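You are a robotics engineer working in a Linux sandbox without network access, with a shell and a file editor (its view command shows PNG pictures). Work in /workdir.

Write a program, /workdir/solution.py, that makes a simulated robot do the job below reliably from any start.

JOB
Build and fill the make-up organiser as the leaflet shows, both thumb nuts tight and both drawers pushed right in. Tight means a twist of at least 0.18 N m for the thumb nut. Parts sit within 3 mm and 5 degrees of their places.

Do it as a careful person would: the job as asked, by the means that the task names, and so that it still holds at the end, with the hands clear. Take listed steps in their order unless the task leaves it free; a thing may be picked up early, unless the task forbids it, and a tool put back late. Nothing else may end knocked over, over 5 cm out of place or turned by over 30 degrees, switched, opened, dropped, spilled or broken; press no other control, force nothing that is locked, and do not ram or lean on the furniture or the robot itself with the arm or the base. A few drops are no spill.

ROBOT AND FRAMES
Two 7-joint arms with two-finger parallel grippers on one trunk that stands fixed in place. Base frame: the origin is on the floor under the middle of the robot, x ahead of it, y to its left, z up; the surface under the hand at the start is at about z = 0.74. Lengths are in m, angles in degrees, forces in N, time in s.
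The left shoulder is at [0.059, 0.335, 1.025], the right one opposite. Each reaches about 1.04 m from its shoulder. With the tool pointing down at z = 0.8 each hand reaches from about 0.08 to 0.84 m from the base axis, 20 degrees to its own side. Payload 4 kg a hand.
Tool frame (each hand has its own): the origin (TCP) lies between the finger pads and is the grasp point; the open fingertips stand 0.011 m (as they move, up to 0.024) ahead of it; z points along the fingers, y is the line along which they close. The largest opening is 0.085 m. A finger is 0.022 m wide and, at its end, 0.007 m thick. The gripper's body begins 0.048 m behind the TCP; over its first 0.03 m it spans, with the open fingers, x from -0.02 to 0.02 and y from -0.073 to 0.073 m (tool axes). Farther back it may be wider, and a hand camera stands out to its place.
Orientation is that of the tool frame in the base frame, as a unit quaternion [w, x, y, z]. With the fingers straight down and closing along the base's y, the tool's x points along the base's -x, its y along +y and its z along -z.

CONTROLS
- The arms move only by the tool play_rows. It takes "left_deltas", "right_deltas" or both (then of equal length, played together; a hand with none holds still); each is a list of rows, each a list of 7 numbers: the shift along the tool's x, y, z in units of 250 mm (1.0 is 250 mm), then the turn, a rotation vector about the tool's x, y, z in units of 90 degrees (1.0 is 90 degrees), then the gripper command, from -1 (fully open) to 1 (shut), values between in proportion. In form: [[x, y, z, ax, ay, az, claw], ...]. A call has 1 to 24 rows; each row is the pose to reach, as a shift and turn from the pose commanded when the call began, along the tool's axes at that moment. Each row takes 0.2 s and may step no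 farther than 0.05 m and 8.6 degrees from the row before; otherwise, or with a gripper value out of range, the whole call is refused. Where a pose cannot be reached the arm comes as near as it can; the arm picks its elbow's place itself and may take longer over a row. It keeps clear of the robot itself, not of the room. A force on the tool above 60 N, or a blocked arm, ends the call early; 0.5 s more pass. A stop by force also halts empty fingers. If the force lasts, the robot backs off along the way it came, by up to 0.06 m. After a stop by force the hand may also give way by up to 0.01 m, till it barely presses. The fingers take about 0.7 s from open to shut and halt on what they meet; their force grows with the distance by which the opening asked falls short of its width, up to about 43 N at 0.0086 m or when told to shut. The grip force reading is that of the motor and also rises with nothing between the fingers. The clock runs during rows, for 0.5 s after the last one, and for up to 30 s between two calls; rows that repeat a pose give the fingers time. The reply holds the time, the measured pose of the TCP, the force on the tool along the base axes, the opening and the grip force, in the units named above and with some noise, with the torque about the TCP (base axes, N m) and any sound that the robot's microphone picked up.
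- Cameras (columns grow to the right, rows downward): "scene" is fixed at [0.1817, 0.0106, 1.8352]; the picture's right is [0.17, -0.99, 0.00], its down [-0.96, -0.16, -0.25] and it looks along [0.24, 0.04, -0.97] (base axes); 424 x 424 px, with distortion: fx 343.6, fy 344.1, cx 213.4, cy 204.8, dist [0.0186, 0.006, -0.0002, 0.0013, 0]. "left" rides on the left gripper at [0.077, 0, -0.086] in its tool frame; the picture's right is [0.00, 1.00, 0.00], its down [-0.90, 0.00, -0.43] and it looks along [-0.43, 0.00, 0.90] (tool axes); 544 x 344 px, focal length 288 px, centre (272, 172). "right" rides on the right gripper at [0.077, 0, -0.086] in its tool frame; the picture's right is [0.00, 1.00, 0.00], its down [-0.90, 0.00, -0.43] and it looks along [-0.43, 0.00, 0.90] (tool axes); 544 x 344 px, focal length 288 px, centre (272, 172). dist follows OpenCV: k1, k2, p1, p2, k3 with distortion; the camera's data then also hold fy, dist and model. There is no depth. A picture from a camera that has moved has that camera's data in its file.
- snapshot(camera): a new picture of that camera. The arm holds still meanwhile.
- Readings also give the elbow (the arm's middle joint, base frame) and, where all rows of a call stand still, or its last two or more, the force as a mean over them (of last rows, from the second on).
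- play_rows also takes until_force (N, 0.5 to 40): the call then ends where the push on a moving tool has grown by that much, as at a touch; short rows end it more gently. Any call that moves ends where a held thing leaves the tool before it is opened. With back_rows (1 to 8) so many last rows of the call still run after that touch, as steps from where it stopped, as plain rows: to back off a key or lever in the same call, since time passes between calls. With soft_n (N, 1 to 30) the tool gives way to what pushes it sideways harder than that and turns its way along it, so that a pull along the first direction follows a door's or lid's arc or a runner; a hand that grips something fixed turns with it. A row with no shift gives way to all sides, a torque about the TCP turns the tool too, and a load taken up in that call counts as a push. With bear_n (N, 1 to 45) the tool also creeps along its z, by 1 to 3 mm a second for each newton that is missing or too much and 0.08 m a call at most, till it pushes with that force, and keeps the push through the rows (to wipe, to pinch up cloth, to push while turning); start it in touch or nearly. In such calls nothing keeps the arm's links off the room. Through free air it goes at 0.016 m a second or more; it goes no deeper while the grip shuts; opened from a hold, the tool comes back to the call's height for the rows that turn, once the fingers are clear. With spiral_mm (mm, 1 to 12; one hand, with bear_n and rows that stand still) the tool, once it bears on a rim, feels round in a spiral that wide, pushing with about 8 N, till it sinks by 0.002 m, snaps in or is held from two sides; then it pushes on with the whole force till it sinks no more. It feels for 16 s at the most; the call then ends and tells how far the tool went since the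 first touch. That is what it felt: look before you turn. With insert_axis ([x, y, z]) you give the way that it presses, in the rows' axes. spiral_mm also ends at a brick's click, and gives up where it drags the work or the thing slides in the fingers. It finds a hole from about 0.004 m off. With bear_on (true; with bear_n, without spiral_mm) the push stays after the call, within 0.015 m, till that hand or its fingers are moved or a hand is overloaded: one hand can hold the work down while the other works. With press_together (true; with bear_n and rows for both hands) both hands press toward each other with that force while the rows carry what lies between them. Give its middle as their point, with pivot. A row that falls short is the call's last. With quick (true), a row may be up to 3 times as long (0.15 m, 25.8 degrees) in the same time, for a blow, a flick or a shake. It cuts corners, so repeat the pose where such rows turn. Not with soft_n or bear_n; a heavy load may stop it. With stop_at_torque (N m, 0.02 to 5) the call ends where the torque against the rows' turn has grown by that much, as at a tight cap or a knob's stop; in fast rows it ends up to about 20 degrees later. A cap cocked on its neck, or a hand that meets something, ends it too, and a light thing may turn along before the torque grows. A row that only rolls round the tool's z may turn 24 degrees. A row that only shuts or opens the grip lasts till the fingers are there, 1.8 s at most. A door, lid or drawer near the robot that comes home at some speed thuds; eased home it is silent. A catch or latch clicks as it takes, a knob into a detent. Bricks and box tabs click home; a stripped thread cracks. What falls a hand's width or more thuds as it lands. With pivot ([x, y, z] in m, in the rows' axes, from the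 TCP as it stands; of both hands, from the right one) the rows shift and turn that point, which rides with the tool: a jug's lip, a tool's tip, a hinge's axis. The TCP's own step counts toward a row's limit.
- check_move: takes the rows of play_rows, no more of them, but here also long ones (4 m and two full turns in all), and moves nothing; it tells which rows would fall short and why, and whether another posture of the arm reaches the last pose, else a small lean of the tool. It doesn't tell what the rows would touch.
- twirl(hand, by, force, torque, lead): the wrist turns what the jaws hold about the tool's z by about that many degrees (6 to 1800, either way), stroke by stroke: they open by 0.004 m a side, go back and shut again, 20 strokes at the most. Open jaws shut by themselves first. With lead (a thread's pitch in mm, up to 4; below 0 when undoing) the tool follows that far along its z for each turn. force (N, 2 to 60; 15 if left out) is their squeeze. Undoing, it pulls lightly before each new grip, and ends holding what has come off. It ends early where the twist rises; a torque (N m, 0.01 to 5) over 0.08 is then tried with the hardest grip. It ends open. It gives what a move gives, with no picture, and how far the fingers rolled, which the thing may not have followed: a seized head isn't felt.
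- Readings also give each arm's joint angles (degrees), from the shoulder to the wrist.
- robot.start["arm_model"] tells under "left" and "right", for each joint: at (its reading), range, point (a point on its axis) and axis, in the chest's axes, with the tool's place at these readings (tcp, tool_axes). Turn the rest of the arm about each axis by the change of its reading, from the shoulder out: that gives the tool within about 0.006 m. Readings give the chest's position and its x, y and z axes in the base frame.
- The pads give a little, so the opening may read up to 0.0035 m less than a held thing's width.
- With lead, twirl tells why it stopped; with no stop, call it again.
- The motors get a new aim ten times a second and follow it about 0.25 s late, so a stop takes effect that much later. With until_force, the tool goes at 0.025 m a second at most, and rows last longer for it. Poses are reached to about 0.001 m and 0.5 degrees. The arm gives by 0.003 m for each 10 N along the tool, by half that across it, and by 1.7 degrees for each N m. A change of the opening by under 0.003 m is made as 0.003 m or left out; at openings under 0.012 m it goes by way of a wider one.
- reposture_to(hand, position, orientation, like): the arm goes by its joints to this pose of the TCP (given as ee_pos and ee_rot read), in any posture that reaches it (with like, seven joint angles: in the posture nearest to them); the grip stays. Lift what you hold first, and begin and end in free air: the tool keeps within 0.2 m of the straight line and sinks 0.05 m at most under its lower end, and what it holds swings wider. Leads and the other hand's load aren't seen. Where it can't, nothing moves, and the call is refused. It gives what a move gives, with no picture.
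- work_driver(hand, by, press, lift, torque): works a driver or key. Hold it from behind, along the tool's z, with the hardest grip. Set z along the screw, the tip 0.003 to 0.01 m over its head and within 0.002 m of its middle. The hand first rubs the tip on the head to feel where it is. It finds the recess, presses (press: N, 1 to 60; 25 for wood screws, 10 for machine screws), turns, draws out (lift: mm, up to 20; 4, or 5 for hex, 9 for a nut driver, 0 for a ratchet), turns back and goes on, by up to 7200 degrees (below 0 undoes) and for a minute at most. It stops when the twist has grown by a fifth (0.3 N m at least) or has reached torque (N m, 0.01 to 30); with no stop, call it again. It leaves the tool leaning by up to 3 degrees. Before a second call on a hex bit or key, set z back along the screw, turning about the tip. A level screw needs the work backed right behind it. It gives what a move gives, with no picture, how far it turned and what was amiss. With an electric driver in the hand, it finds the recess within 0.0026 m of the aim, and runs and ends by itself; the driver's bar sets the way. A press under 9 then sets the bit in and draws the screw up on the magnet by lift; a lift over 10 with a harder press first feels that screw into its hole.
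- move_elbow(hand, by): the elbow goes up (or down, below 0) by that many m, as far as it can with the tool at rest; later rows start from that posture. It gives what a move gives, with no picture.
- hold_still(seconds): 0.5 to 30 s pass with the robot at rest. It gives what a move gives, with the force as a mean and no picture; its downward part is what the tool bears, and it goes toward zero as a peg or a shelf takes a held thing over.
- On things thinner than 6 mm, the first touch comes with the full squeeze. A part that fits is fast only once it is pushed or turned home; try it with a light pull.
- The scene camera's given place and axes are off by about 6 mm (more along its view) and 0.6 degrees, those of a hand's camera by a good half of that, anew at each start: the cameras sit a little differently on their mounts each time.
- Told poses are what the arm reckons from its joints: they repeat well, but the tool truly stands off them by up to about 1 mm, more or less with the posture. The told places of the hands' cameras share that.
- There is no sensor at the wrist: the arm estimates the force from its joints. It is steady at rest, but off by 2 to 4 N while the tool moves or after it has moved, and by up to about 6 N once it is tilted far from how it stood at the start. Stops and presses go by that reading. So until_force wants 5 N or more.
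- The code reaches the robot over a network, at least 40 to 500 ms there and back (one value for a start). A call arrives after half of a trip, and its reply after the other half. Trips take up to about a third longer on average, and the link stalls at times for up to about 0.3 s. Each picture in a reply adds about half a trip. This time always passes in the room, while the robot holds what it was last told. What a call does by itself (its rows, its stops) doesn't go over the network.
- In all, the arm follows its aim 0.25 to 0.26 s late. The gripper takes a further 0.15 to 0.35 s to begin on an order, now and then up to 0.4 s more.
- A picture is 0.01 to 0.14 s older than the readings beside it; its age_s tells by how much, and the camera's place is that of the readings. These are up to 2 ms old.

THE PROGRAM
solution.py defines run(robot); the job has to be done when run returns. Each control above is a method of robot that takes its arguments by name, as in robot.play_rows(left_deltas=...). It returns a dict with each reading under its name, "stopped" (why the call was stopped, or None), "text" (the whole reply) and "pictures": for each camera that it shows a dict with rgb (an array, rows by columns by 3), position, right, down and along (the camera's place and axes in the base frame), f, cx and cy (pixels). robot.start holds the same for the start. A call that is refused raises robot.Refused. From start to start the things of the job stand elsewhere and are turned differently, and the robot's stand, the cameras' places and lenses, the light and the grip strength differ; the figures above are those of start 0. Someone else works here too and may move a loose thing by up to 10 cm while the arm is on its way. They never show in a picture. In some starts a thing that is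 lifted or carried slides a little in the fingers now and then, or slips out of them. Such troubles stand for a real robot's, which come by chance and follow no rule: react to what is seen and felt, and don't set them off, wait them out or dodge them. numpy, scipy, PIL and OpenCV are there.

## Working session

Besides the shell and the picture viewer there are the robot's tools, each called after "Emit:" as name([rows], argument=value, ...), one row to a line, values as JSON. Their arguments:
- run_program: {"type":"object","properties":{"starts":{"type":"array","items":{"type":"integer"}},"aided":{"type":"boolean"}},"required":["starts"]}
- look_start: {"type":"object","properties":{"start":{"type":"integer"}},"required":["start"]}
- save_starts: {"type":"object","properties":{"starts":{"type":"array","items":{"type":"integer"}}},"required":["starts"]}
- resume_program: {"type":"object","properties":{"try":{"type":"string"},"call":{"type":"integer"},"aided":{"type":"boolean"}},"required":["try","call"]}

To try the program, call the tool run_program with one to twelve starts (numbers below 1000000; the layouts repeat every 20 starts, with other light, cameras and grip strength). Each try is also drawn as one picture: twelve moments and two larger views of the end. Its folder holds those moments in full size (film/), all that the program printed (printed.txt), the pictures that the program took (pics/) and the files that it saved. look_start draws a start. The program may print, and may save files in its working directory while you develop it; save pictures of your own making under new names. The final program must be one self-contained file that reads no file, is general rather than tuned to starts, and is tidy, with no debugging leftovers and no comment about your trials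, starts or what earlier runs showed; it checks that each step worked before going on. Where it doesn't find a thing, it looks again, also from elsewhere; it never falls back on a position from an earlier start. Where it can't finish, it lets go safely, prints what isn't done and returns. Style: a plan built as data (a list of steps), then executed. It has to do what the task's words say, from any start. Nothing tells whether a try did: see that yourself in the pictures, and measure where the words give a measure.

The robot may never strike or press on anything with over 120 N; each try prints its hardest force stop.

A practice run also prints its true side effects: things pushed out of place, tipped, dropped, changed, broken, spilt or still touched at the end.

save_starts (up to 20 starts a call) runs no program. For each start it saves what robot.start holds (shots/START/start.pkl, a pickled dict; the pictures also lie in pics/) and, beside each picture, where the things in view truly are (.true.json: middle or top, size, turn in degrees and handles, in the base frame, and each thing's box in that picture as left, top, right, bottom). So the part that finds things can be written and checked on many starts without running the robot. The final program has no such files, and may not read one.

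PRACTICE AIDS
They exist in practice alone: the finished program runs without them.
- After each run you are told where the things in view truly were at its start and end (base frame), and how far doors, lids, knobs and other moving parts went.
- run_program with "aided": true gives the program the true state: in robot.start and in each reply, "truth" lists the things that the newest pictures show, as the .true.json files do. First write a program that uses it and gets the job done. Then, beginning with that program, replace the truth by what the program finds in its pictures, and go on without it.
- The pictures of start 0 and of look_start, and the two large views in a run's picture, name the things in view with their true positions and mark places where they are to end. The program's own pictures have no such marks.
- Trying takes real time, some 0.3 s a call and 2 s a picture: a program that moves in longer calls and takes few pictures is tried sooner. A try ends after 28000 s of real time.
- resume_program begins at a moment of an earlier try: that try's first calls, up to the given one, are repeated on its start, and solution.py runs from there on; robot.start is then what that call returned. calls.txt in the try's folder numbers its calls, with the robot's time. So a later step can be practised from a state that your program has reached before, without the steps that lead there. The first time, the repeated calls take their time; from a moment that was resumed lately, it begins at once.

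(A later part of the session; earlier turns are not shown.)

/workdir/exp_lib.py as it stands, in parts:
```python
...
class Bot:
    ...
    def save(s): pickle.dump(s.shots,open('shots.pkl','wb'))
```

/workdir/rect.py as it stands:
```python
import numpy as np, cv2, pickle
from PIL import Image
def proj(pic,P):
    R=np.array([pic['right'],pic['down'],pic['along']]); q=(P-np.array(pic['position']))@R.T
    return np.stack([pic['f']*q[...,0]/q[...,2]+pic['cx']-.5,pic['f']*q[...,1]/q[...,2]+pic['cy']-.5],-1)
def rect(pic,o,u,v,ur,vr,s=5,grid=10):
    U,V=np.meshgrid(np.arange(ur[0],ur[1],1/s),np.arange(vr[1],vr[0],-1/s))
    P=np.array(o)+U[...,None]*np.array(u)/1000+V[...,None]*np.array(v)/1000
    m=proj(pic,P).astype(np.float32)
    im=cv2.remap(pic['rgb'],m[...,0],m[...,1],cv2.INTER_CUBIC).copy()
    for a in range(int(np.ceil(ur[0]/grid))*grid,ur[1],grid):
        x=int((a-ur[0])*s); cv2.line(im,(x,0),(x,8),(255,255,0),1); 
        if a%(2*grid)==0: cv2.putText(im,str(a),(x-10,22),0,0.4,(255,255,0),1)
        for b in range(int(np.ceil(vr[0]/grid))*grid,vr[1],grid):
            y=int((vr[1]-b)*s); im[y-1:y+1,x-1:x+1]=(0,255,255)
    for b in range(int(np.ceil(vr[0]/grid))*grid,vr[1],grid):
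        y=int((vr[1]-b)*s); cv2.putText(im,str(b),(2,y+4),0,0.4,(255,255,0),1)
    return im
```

```bash
cd /workdir; cat runs/005*/printed.txt | sed 's/  */ /g; s/, /,/g'
```

```text
jump left [ 22. 27. 0. 89. -0. 64. -22.] [22.1,27.3,0.5,88.9,-0.4,63.9,-21.5] 9.5s [0.0004 0.2562]
ramp0 cmd [0.2 0. 0. ] [0. 0. 0.] got [ 0. 0. -0.2] [ 0. -0.11 0. ] [0.3,-0.2,0.2] [22.2,33.9,0.5,96.7,-0.2,49.1,-21.6]
ramp0 cmd [0.4 0. 0. ] [0. 0. 0.] got [ 0. 0. -0.1] [ 0. -0.11 0. ] [0.2,-0.1,0.2] [22.2,33.9,0.5,96.7,-0.2,49.1,-21.6]
ramp0 cmd [0.6 0. 0. ] [0. 0. 0.] got [ 0.9 0.1 -0.1] [0. 0. 0.] [0.4,-0.1,0.5] [22.1,34.0,0.5,96.5,-0.2,49.2,-21.6]
ramp0 cmd [0.8 0. 0. ] [0. 0. 0.] got [ 0.7 -0.1 0.2] [ 0. -0.11 0. ] [0.5,0.0,0.5] [22.2,33.9,0.5,96.6,-0.2,49.2,-21.6]
ramp0 cmd [1. 0. 0.] [0. 0. 0.] got [ 0.6 -0.1 0.1] [ 0. -0.11 0. ] [0.5,-0.1,0.3] [22.2,34.0,0.5,96.6,-0.2,49.2,-21.6]
ramp0 cmd [1.2 0. 0. ] [0. 0. 0.] got [1.6 0. 0. ] [ 0. -0.11 0. ] [0.1,0.8,0.4] [22.1,34.0,0.5,96.4,-0.2,49.3,-21.5]
ramp0 cmd [1.4 0. 0. ] [0. 0. 0.] got [1.5 0. 0. ] [ 0. -0.11 0. ] [0.0,0.4,0.5] [22.1,34.0,0.5,96.4,-0.2,49.3,-21.5]
ramp0 cmd [1.6 0. 0. ] [0. 0. 0.] got [1.5 0. 0. ] [ 0. -0.11 0. ] [0.1,0.6,0.6] [22.1,34.0,0.5,96.4,-0.2,49.3,-21.5]
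ramp0 cmd [1.4 0. 0. ] [0. 0. 0.] got [1.5 0. 0. ] [ 0. -0.11 0. ] [0.1,0.7,0.5] [22.1,34.0,0.5,96.4,-0.2,49.3,-21.5]
ramp0 cmd [1.2 0. 0. ] [0. 0. 0.] got [1.5 0. 0. ] [ 0. -0.11 0. ] [0.0,0.5,0.5] [22.1,34.0,0.5,96.4,-0.2,49.3,-21.5]
ramp0 cmd [1. 0. 0.] [0. 0. 0.] got [1.5 0. 0. ] [ 0. -0.11 0. ] [0.2,0.6,0.6] [22.1,34.0,0.5,96.4,-0.2,49.3,-21.5]
ramp0 cmd [0.8 0. 0. ] [0. 0. 0.] got [0.4 0. 0. ] [ 0. -0.11 0. ] [-0.2,0.6,0.6] [22.2,33.9,0.5,96.6,-0.2,49.2,-21.6]
ramp0 cmd [0.6 0. 0. ] [0. 0. 0.] got [0.5 0. 0. ] [ 0. -0.11 0. ] [-0.1,0.6,0.6] [22.2,33.9,0.5,96.6,-0.2,49.2,-21.6]
ramp0 cmd [0.4 0. 0. ] [0. 0. 0.] got [0.5 0. 0. ] [ 0. -0.11 0. ] [-0.1,0.6,0.6] [22.2,33.9,0.5,96.6,-0.2,49.2,-21.6]
ramp0 cmd [0.2 0. 0. ] [0. 0. 0.] got [0.5 0. 0. ] [ 0. -0.11 0. ] [-0.1,0.6,0.7] [22.2,33.9,0.5,96.6,-0.2,49.2,-21.6]
ramp0 cmd [0. 0. 0.] [0. 0. 0.] got [0.5 0. 0. ] [ 0. -0.11 0. ] [0.0,0.6,0.6] [22.2,33.9,0.5,96.6,-0.2,49.2,-21.6]
ramp1 cmd [0. 0.2 0. ] [0. 0. 0.] got [0.5 0. 0. ] [ 0. -0.11 0. ] [-0.1,0.8,0.7] [22.2,33.9,0.5,96.6,-0.2,49.2,-21.6]
ramp1 cmd [0. 0.4 0. ] [0. 0. 0.] got [0.5 0. 0. ] [ 0. -0.11 0. ] [-0.2,0.6,0.9] [22.2,33.9,0.5,96.6,-0.2,49.2,-21.6]
ramp1 cmd [0. 0.6 0. ] [0. 0. 0.] got [0.4 1. 0.3] [ 0. -0.11 0. ] [0.2,0.8,0.5] [22.0,33.9,0.5,96.7,-0.2,49.1,-21.5]
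ramp1 cmd [0. 0.8 0. ] [0. 0. 0.] got [0.4 0.9 0.3] [ 0. -0.11 0. ] [0.0,0.8,0.6] [22.1,33.9,0.5,96.7,-0.2,49.1,-21.5]
ramp1 cmd [0. 1. 0.] [0. 0. 0.] got [0.4 0.9 0.3] [ 0. -0.11 0. ] [0.1,0.8,0.6] [22.1,33.9,0.5,96.7,-0.2,49.1,-21.5]
ramp1 cmd [0. 1.2 0. ] [0. 0. 0.] got [0.4 0.9 0.3] [ 0. -0.11 0. ] [0.0,0.8,0.5] [22.1,33.9,0.5,96.7,-0.2,49.1,-21.5]
ramp1 cmd [0. 1.4 0. ] [0. 0. 0.] got [0.4 0.9 0.3] [ 0. -0.11 0. ] [0.0,0.9,0.5] [22.1,33.9,0.5,96.7,-0.2,49.1,-21.5]
ramp1 cmd [0. 1.6 0. ] [0. 0. 0.] got [0.1 2. 0.2] [ 0. -0.11 0. ] [0.2,1.1,0.7] [21.9,33.8,0.5,96.8,-0.2,49.1,-21.4]
ramp1 cmd [0. 1.4 0. ] [0. 0. 0.] got [0. 2. 0.1] [ 0. -0.11 0. ] [0.3,1.1,0.7] [22.0,33.8,0.5,96.8,-0.2,49.1,-21.4]
ramp1 cmd [0. 1.2 0. ] [0. 0. 0.] got [0.3 0.7 0.4] [ 0. -0.11 0. ] [0.4,1.0,0.8] [22.1,33.9,0.5,96.7,-0.2,49.2,-21.5]
ramp1 cmd [0. 1. 0.] [0. 0. 0.] got [0.3 0.8 0.3] [ 0. -0.11 0. ] [0.4,1.1,0.8] [22.1,33.9,0.5,96.7,-0.2,49.1,-21.5]
ramp1 cmd [0. 0.8 0. ] [0. 0. 0.] got [0.3 0.8 0.3] [ 0. -0.11 0. ] [0.3,1.1,0.7] [22.1,33.9,0.5,96.7,-0.2,49.1,-21.5]
ramp1 cmd [0. 0.6 0. ] [0. 0. 0.] got [0.3 0.8 0.3] [ 0. -0.11 0. ] [0.3,1.2,0.7] [22.1,33.9,0.5,96.7,-0.2,49.1,-21.5]
ramp1 cmd [0. 0.4 0. ] [0. 0. 0.] got [0.3 0.8 0.3] [ 0. -0.11 0. ] [0.4,1.1,0.8] [22.1,33.9,0.5,96.7,-0.2,49.1,-21.5]
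ramp1 cmd [0. 0.2 0. ] [0. 0. 0.] got [0.3 0.8 0.3] [ 0. -0.11 0. ] [0.5,1.1,0.6] [22.1,33.9,0.5,96.7,-0.2,49.1,-21.5]
ramp1 cmd [0. 0. 0.] [0. 0. 0.] got [ 0.4 -0.1 0.2] [ 0. -0.11 0. ] [0.6,0.9,0.9] [22.2,33.9,0.5,96.6,-0.2,49.2,-21.6]
ramp2 cmd [0. 0. 0.2] [0. 0. 0.] got [0.4 0. 0.2] [ 0. -0.11 0. ] [0.7,0.9,0.8] [22.2,33.9,0.5,96.6,-0.2,49.2,-21.6]
ramp2 cmd [0. 0. 0.4] [0. 0. 0.] got [0.4 0. 0.2] [ 0. -0.11 0. ] [0.6,0.8,0.9] [22.2,33.9,0.5,96.6,-0.2,49.2,-21.6]
ramp2 cmd [0. 0. 0.6] [0. 0. 0.] got [0.4 0. 0.2] [ 0. -0.11 0. ] [0.5,0.9,0.9] [22.2,33.9,0.5,96.6,-0.2,49.2,-21.6]
ramp2 cmd [0. 0. 0.8] [0. 0. 0.] got [ 0.4 -0.4 1.2] [ 0. -0.11 0. ] [0.8,0.8,0.4] [22.2,33.8,0.5,96.6,-0.2,49.3,-21.6]
ramp2 cmd [0. 0. 1.] [0. 0. 0.] got [ 0.3 -0.3 1. ] [ 0. -0.11 0. ] [0.7,0.8,0.6] [22.2,33.9,0.5,96.6,-0.2,49.3,-21.6]
ramp2 cmd [0. 0. 1.2] [0. 0. 0.] got [ 0.3 -0.3 1. ] [ 0. -0.11 0. ] [0.6,0.7,0.6] [22.2,33.8,0.5,96.6,-0.2,49.3,-21.6]
ramp2 cmd [0. 0. 1.4] [0. 0. 0.] got [ 0.3 -0.3 1. ] [ 0. -0.11 0. ] [0.8,0.7,0.6] [22.2,33.8,0.5,96.6,-0.2,49.3,-21.6]
ramp2 cmd [0. 0. 1.6] [0. 0. 0.] got [ 0.3 -0.3 1. ] [ 0. -0.11 0. ] [0.9,0.7,0.5] [22.2,33.8,0.5,96.6,-0.2,49.3,-21.6]
ramp2 cmd [0. 0. 1.4] [0. 0. 0.] got [ 0.3 -0.3 1. ] [ 0. -0.11 0. ] [0.8,0.7,0.5] [22.2,33.8,0.5,96.6,-0.2,49.3,-21.6]
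ramp2 cmd [0. 0. 1.2] [0. 0. 0.] got [ 0.3 -0.3 1. ] [ 0. -0.11 0. ] [0.7,0.8,0.6] [22.2,33.8,0.5,96.6,-0.2,49.3,-21.6]
ramp2 cmd [0. 0. 1.] [0. 0. 0.] got [ 0.3 -0.3 1. ] [ 0. -0.11 0. ] [0.8,0.7,0.5] [22.2,33.8,0.5,96.6,-0.2,49.3,-21.6]
ramp2 cmd [0. 0. 0.8] [0. 0. 0.] got [ 0.3 -0.3 1. ] [ 0. -0.11 0. ] [0.8,0.7,0.7] [22.2,33.8,0.5,96.6,-0.2,49.3,-21.6]
ramp2 cmd [0. 0. 0.6] [0. 0. 0.] got [ 0.3 -0.3 1. ] [ 0. -0.11 0. ] [0.7,0.7,0.6] [22.2,33.8,0.5,96.6,-0.2,49.3,-21.6]
ramp2 cmd [0. 0. 0.4] [0. 0. 0.] got [ 0.3 -0.3 1. ] [ 0. -0.11 0. ] [1.0,0.7,0.6] [22.2,33.8,0.5,96.6,-0.2,49.3,-21.6]
ramp2 cmd [0. 0. 0.2] [0. 0. 0.] got [ 0.5 -0.1 0.1] [ 0. -0.11 0. ] [0.8,0.7,0.8] [22.2,33.9,0.5,96.6,-0.2,49.2,-21.6]
ramp2 cmd [0. 0. 0.] [0. 0. 0.] got [ 0.5 -0.1 0.1] [ 0. -0.11 0. ] [0.7,0.6,0.8] [22.2,33.9,0.5,96.6,-0.2,49.2,-21.6]
yaw cmd [0. 0. 0.] [ 0. 0. -0.15] got [ 0.5 -0.1 0.1] [ 0. -0.11 0. ] [0.8,0.6,0.9] [22.2,33.9,0.5,96.6,-0.2,49.2,-21.6]
yaw cmd [0. 0. 0.] [ 0. 0. -0.3] got [ 0.5 -0.1 0.1] [ 0. -0.11 0. ] [0.7,0.6,0.9] [22.2,33.9,0.5,96.6,-0.2,49.2,-21.6]
yaw cmd [0. 0. 0.] [ 0. 0. -0.45] got [ 0.5 -0.1 0.1] [ 0. -0.11 -0.46] [0.7,0.4,0.8] [22.1,33.9,0.4,96.6,-0.1,49.2,-21.2]
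yaw cmd [0. 0. 0.] [ 0. 0. -0.6] got [ 0.5 -0.2 0.1] [ 0. -0.11 -0.46] [0.7,0.4,0.9] [22.1,33.9,0.4,96.6,-0.1,49.2,-21.2]
yaw cmd [0. 0. 0.] [ 0. 0. -0.75] got [ 0.5 -0.2 0.1] [ 0. -0.11 -0.46] [0.8,0.3,0.8] [22.1,33.9,0.4,96.6,-0.1,49.2,-21.2]
yaw cmd [0. 0. 0.] [ 0. 0. -0.9] got [ 0.5 -0.1 0.1] [ 0. -0.11 -1.03] [0.8,0.7,0.8] [22.0,33.9,0.2,96.6,0.0,49.2,-20.8]
yaw cmd [0. 0. 0.] [ 0. 0. -0.75] got [ 0.4 -0.2 0.1] [ 0. -0.11 -1.03] [0.7,0.8,1.0] [22.0,33.9,0.2,96.6,0.0,49.2,-20.8]
yaw cmd [0. 0. 0.] [ 0. 0. -0.6] got [ 0.4 -0.2 0.1] [ 0. -0.11 -0.46] [0.7,0.6,0.8] [22.1,33.9,0.4,96.6,-0.1,49.2,-21.2]
yaw cmd [0. 0. 0.] [ 0. 0. -0.45] got [ 0.4 -0.2 0.1] [ 0. -0.11 -0.46] [0.7,0.5,0.8] [22.1,33.9,0.4,96.6,-0.1,49.2,-21.2]
yaw cmd [0. 0. 0.] [ 0. 0. -0.3] got [ 0.4 -0.2 0.1] [ 0. -0.11 -0.46] [0.7,0.3,1.0] [22.1,33.9,0.4,96.6,-0.1,49.2,-21.2]
yaw cmd [0. 0. 0.] [ 0. 0. -0.15] got [ 0.4 -0.2 0.1] [ 0. -0.11 0. ] [0.8,0.6,0.5] [22.2,33.9,0.5,96.6,-0.2,49.2,-21.6]
yaw cmd [0. 0. 0.] [-0. 0. -0.] got [ 0.4 -0.2 0.1] [ 0. -0.11 0. ] [0.9,0.6,0.6] [22.2,33.9,0.5,96.6,-0.2,49.2,-21.6]
up cmd [ 0. 0. 10.] [0. 0. 0.] got [ 0.1 -0.1 10.7] [ 0. -0.11 0. ] [0.4,1.0,0.3] [22.2,32.9,0.5,96.1,-0.2,50.7,-21.6]
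down cmd [0. 0. 0.] [0. 0. 0.] got [-0.5 -0.2 0.1] [0. 0. 0.] [-0.2,0.5,0.4] [22.2,33.9,0.5,96.7,-0.2,49.2,-21.6]
up cmd [ 0. 0. 10.] [0. 0. 0.] got [-0.6 0. 9.8] [ 0. -0.11 0. ] [-0.9,0.0,-0.3] [22.2,33.0,0.5,96.2,-0.2,50.6,-21.6]
down cmd [0. 0. 0.] [0. 0. 0.] got [ 0. -0.1 -0.2] [0. 0. 0.] [0.0,0.1,0.0] [22.2,34.0,0.5,96.6,-0.2,49.2,-21.6]
up cmd [ 0. 0. 10.] [0. 0. 0.] got [ 0. -0.2 10.4] [ 0. -0.11 0. ] [0.7,0.1,-0.5] [22.2,32.9,0.5,96.1,-0.2,50.6,-21.6]
down cmd [0. 0. 0.] [0. 0. 0.] got [-0.5 0. -0.1] [0. 0. 0.] [1.4,-0.6,0.0] [22.2,33.9,0.5,96.7,-0.2,49.2,-21.6]
out cmd [10. 0. 0.] [0. 0. 0.] got [9.9 0.3 0.4] [ 0. -0.11 0. ] [1.2,-1.1,0.5] [21.7,34.8,0.5,94.8,-0.3,50.2,-21.1]
back cmd [0. 0. 0.] [0. 0. 0.] got [0.2 0. 0.2] [ 0. -0.11 0. ] [0.9,-0.7,0.4] [22.2,33.9,0.5,96.7,-0.2,49.2,-21.6]
wait cmd [0. 0. 0.] [0. 0. 0.] got [0.2 0. 0.1] [ 0. -0.11 0. ] [1.0,-0.6,0.3] [22.1,33.9,0.5,96.6,-0.2,49.2,-21.6]
out cmd [-10. 0. 0.] [0. 0. 0.] got [-10.4 0.5 0.1] [ 0. -0.11 0. ] [-0.3,-0.7,0.8] [22.6,32.9,0.5,98.8,-0.2,48.1,-22.1]
back cmd [0. 0. 0.] [0. 0. 0.] got [ 0.5 -0.1 -0.2] [0. 0. 0.] [0.0,-0.1,0.4] [22.1,34.0,0.5,96.6,-0.2,49.2,-21.5]
wait cmd [0. 0. 0.] [0. 0. 0.] got [ 0.5 0. -0.1] [ 0. -0.11 0. ] [-0.6,-0.1,0.7] [22.1,34.0,0.5,96.6,-0.2,49.2,-21.6]
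out cmd [ 0. 10. 0.] [0. 0. 0.] got [ 0. 10.1 0. ] [-0.11 -0.11 -0. ] [-0.2,0.0,0.7] [21.0,33.5,0.4,97.5,-0.2,48.7,-20.4]
back cmd [0. 0. 0.] [0. 0. 0.] got [-0.5 0.2 0.2] [0.11 0. 0. ] [0.9,-0.6,0.7] [22.2,33.9,0.5,96.7,-0.2,49.2,-21.6]
wait cmd [0. 0. 0.] [0. 0. 0.] got [-0.3 0.2 0.3] [ 0. -0.11 0. ] [0.8,-0.7,0.8] [22.1,33.9,0.5,96.7,-0.2,49.2,-21.6]
out cmd [ 0. -10. 0.] [0. 0. 0.] got [ 0. -9.5 0.8] [ 0. -0.11 0. ] [0.6,0.1,-0.7] [23.3,34.3,0.5,95.9,-0.2,49.6,-22.7]
back cmd [0. 0. 0.] [0. 0. 0.] got [-0.2 -0.5 0. ] [ 0. -0.11 0. ] [1.0,-1.2,-0.1] [22.2,33.9,0.4,96.7,-0.2,49.1,-21.6]
wait cmd [0. 0. 0.] [0. 0. 0.] got [ 0. -0.4 0. ] [ 0. -0.11 0. ] [0.7,-1.4,-0.2] [22.2,33.9,0.5,96.7,-0.2,49.2,-21.6]
out cmd [ 0. 0. -10.] [0. 0. 0.] got [ 0.2 0.4 -10.2] [0. 0. 0.] [0.6,-0.6,0.8] [22.1,34.9,0.5,97.3,-0.2,47.7,-21.5]
back cmd [0. 0. 0.] [0. 0. 0.] got [ 0. -0.2 0.2] [ 0. -0.11 0. ] [0.8,0.4,-0.2] [22.2,33.9,0.5,96.7,-0.2,49.1,-21.6]
wait cmd [0. 0. 0.] [0. 0. 0.] got [0.3 0.1 0. ] [ 0. -0.11 0. ] [0.7,0.2,0.0] [22.1,33.9,0.5,96.7,-0.2,49.1,-21.6]
slow cmd [0. 0. 0.] [0. 0. 0.] got [-0.2 0. -0.5] [0. 0. 0.] [-0.1,-0.7,1.3] [22.2,33.9,0.5,96.8,-0.2,49.1,-21.6]
slow cmd [0. 0. 0.] [0. 0. 0.] got [-0.4 0.1 -0.5] [0. 0. 0.] [0.0,0.4,1.7] [22.2,33.9,0.5,96.8,-0.2,49.1,-21.6]
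```

```bash
cd /workdir; python3 -c "
from rect import *
S=pickle.load(open('runs/004_start0/shots.pkl','rb'))
A=rect(S[27],[.472,.1,.939],[1,0,0],[0,0,1],(-70,70),(-50,50),7)
B=rect(S[26],[.472,.1,.939],[1,0,0],[0,0,1],(-70,70),(-50,50),7)
a=np.radians(-6);u=[np.cos(a),np.sin(a),0]
o=np.array([.397,-.127,.748])+0.0025*np.array([np.sin(a),-np.cos(a),0])
C=rect(S[29],o,u,[0,0,1],(-150,150),(-5,185),3.26)
D=rect(S[30],o,u,[0,0,1],(-150,-10),(-5,85),5)
E=rect(S[31],o,u,[0,0,1],(10,150),(-5,85),5)
W=Image.new('RGB',(1700,1400))
W.paste(Image.fromarray(A),(0,0));W.paste(Image.fromarray(C),(0,710));W.paste(Image.fromarray(D),(990,0));W.paste(Image.fromarray(E),(990,460))
W.save('tmp/m.png')
"
```

```text
(no output)
```

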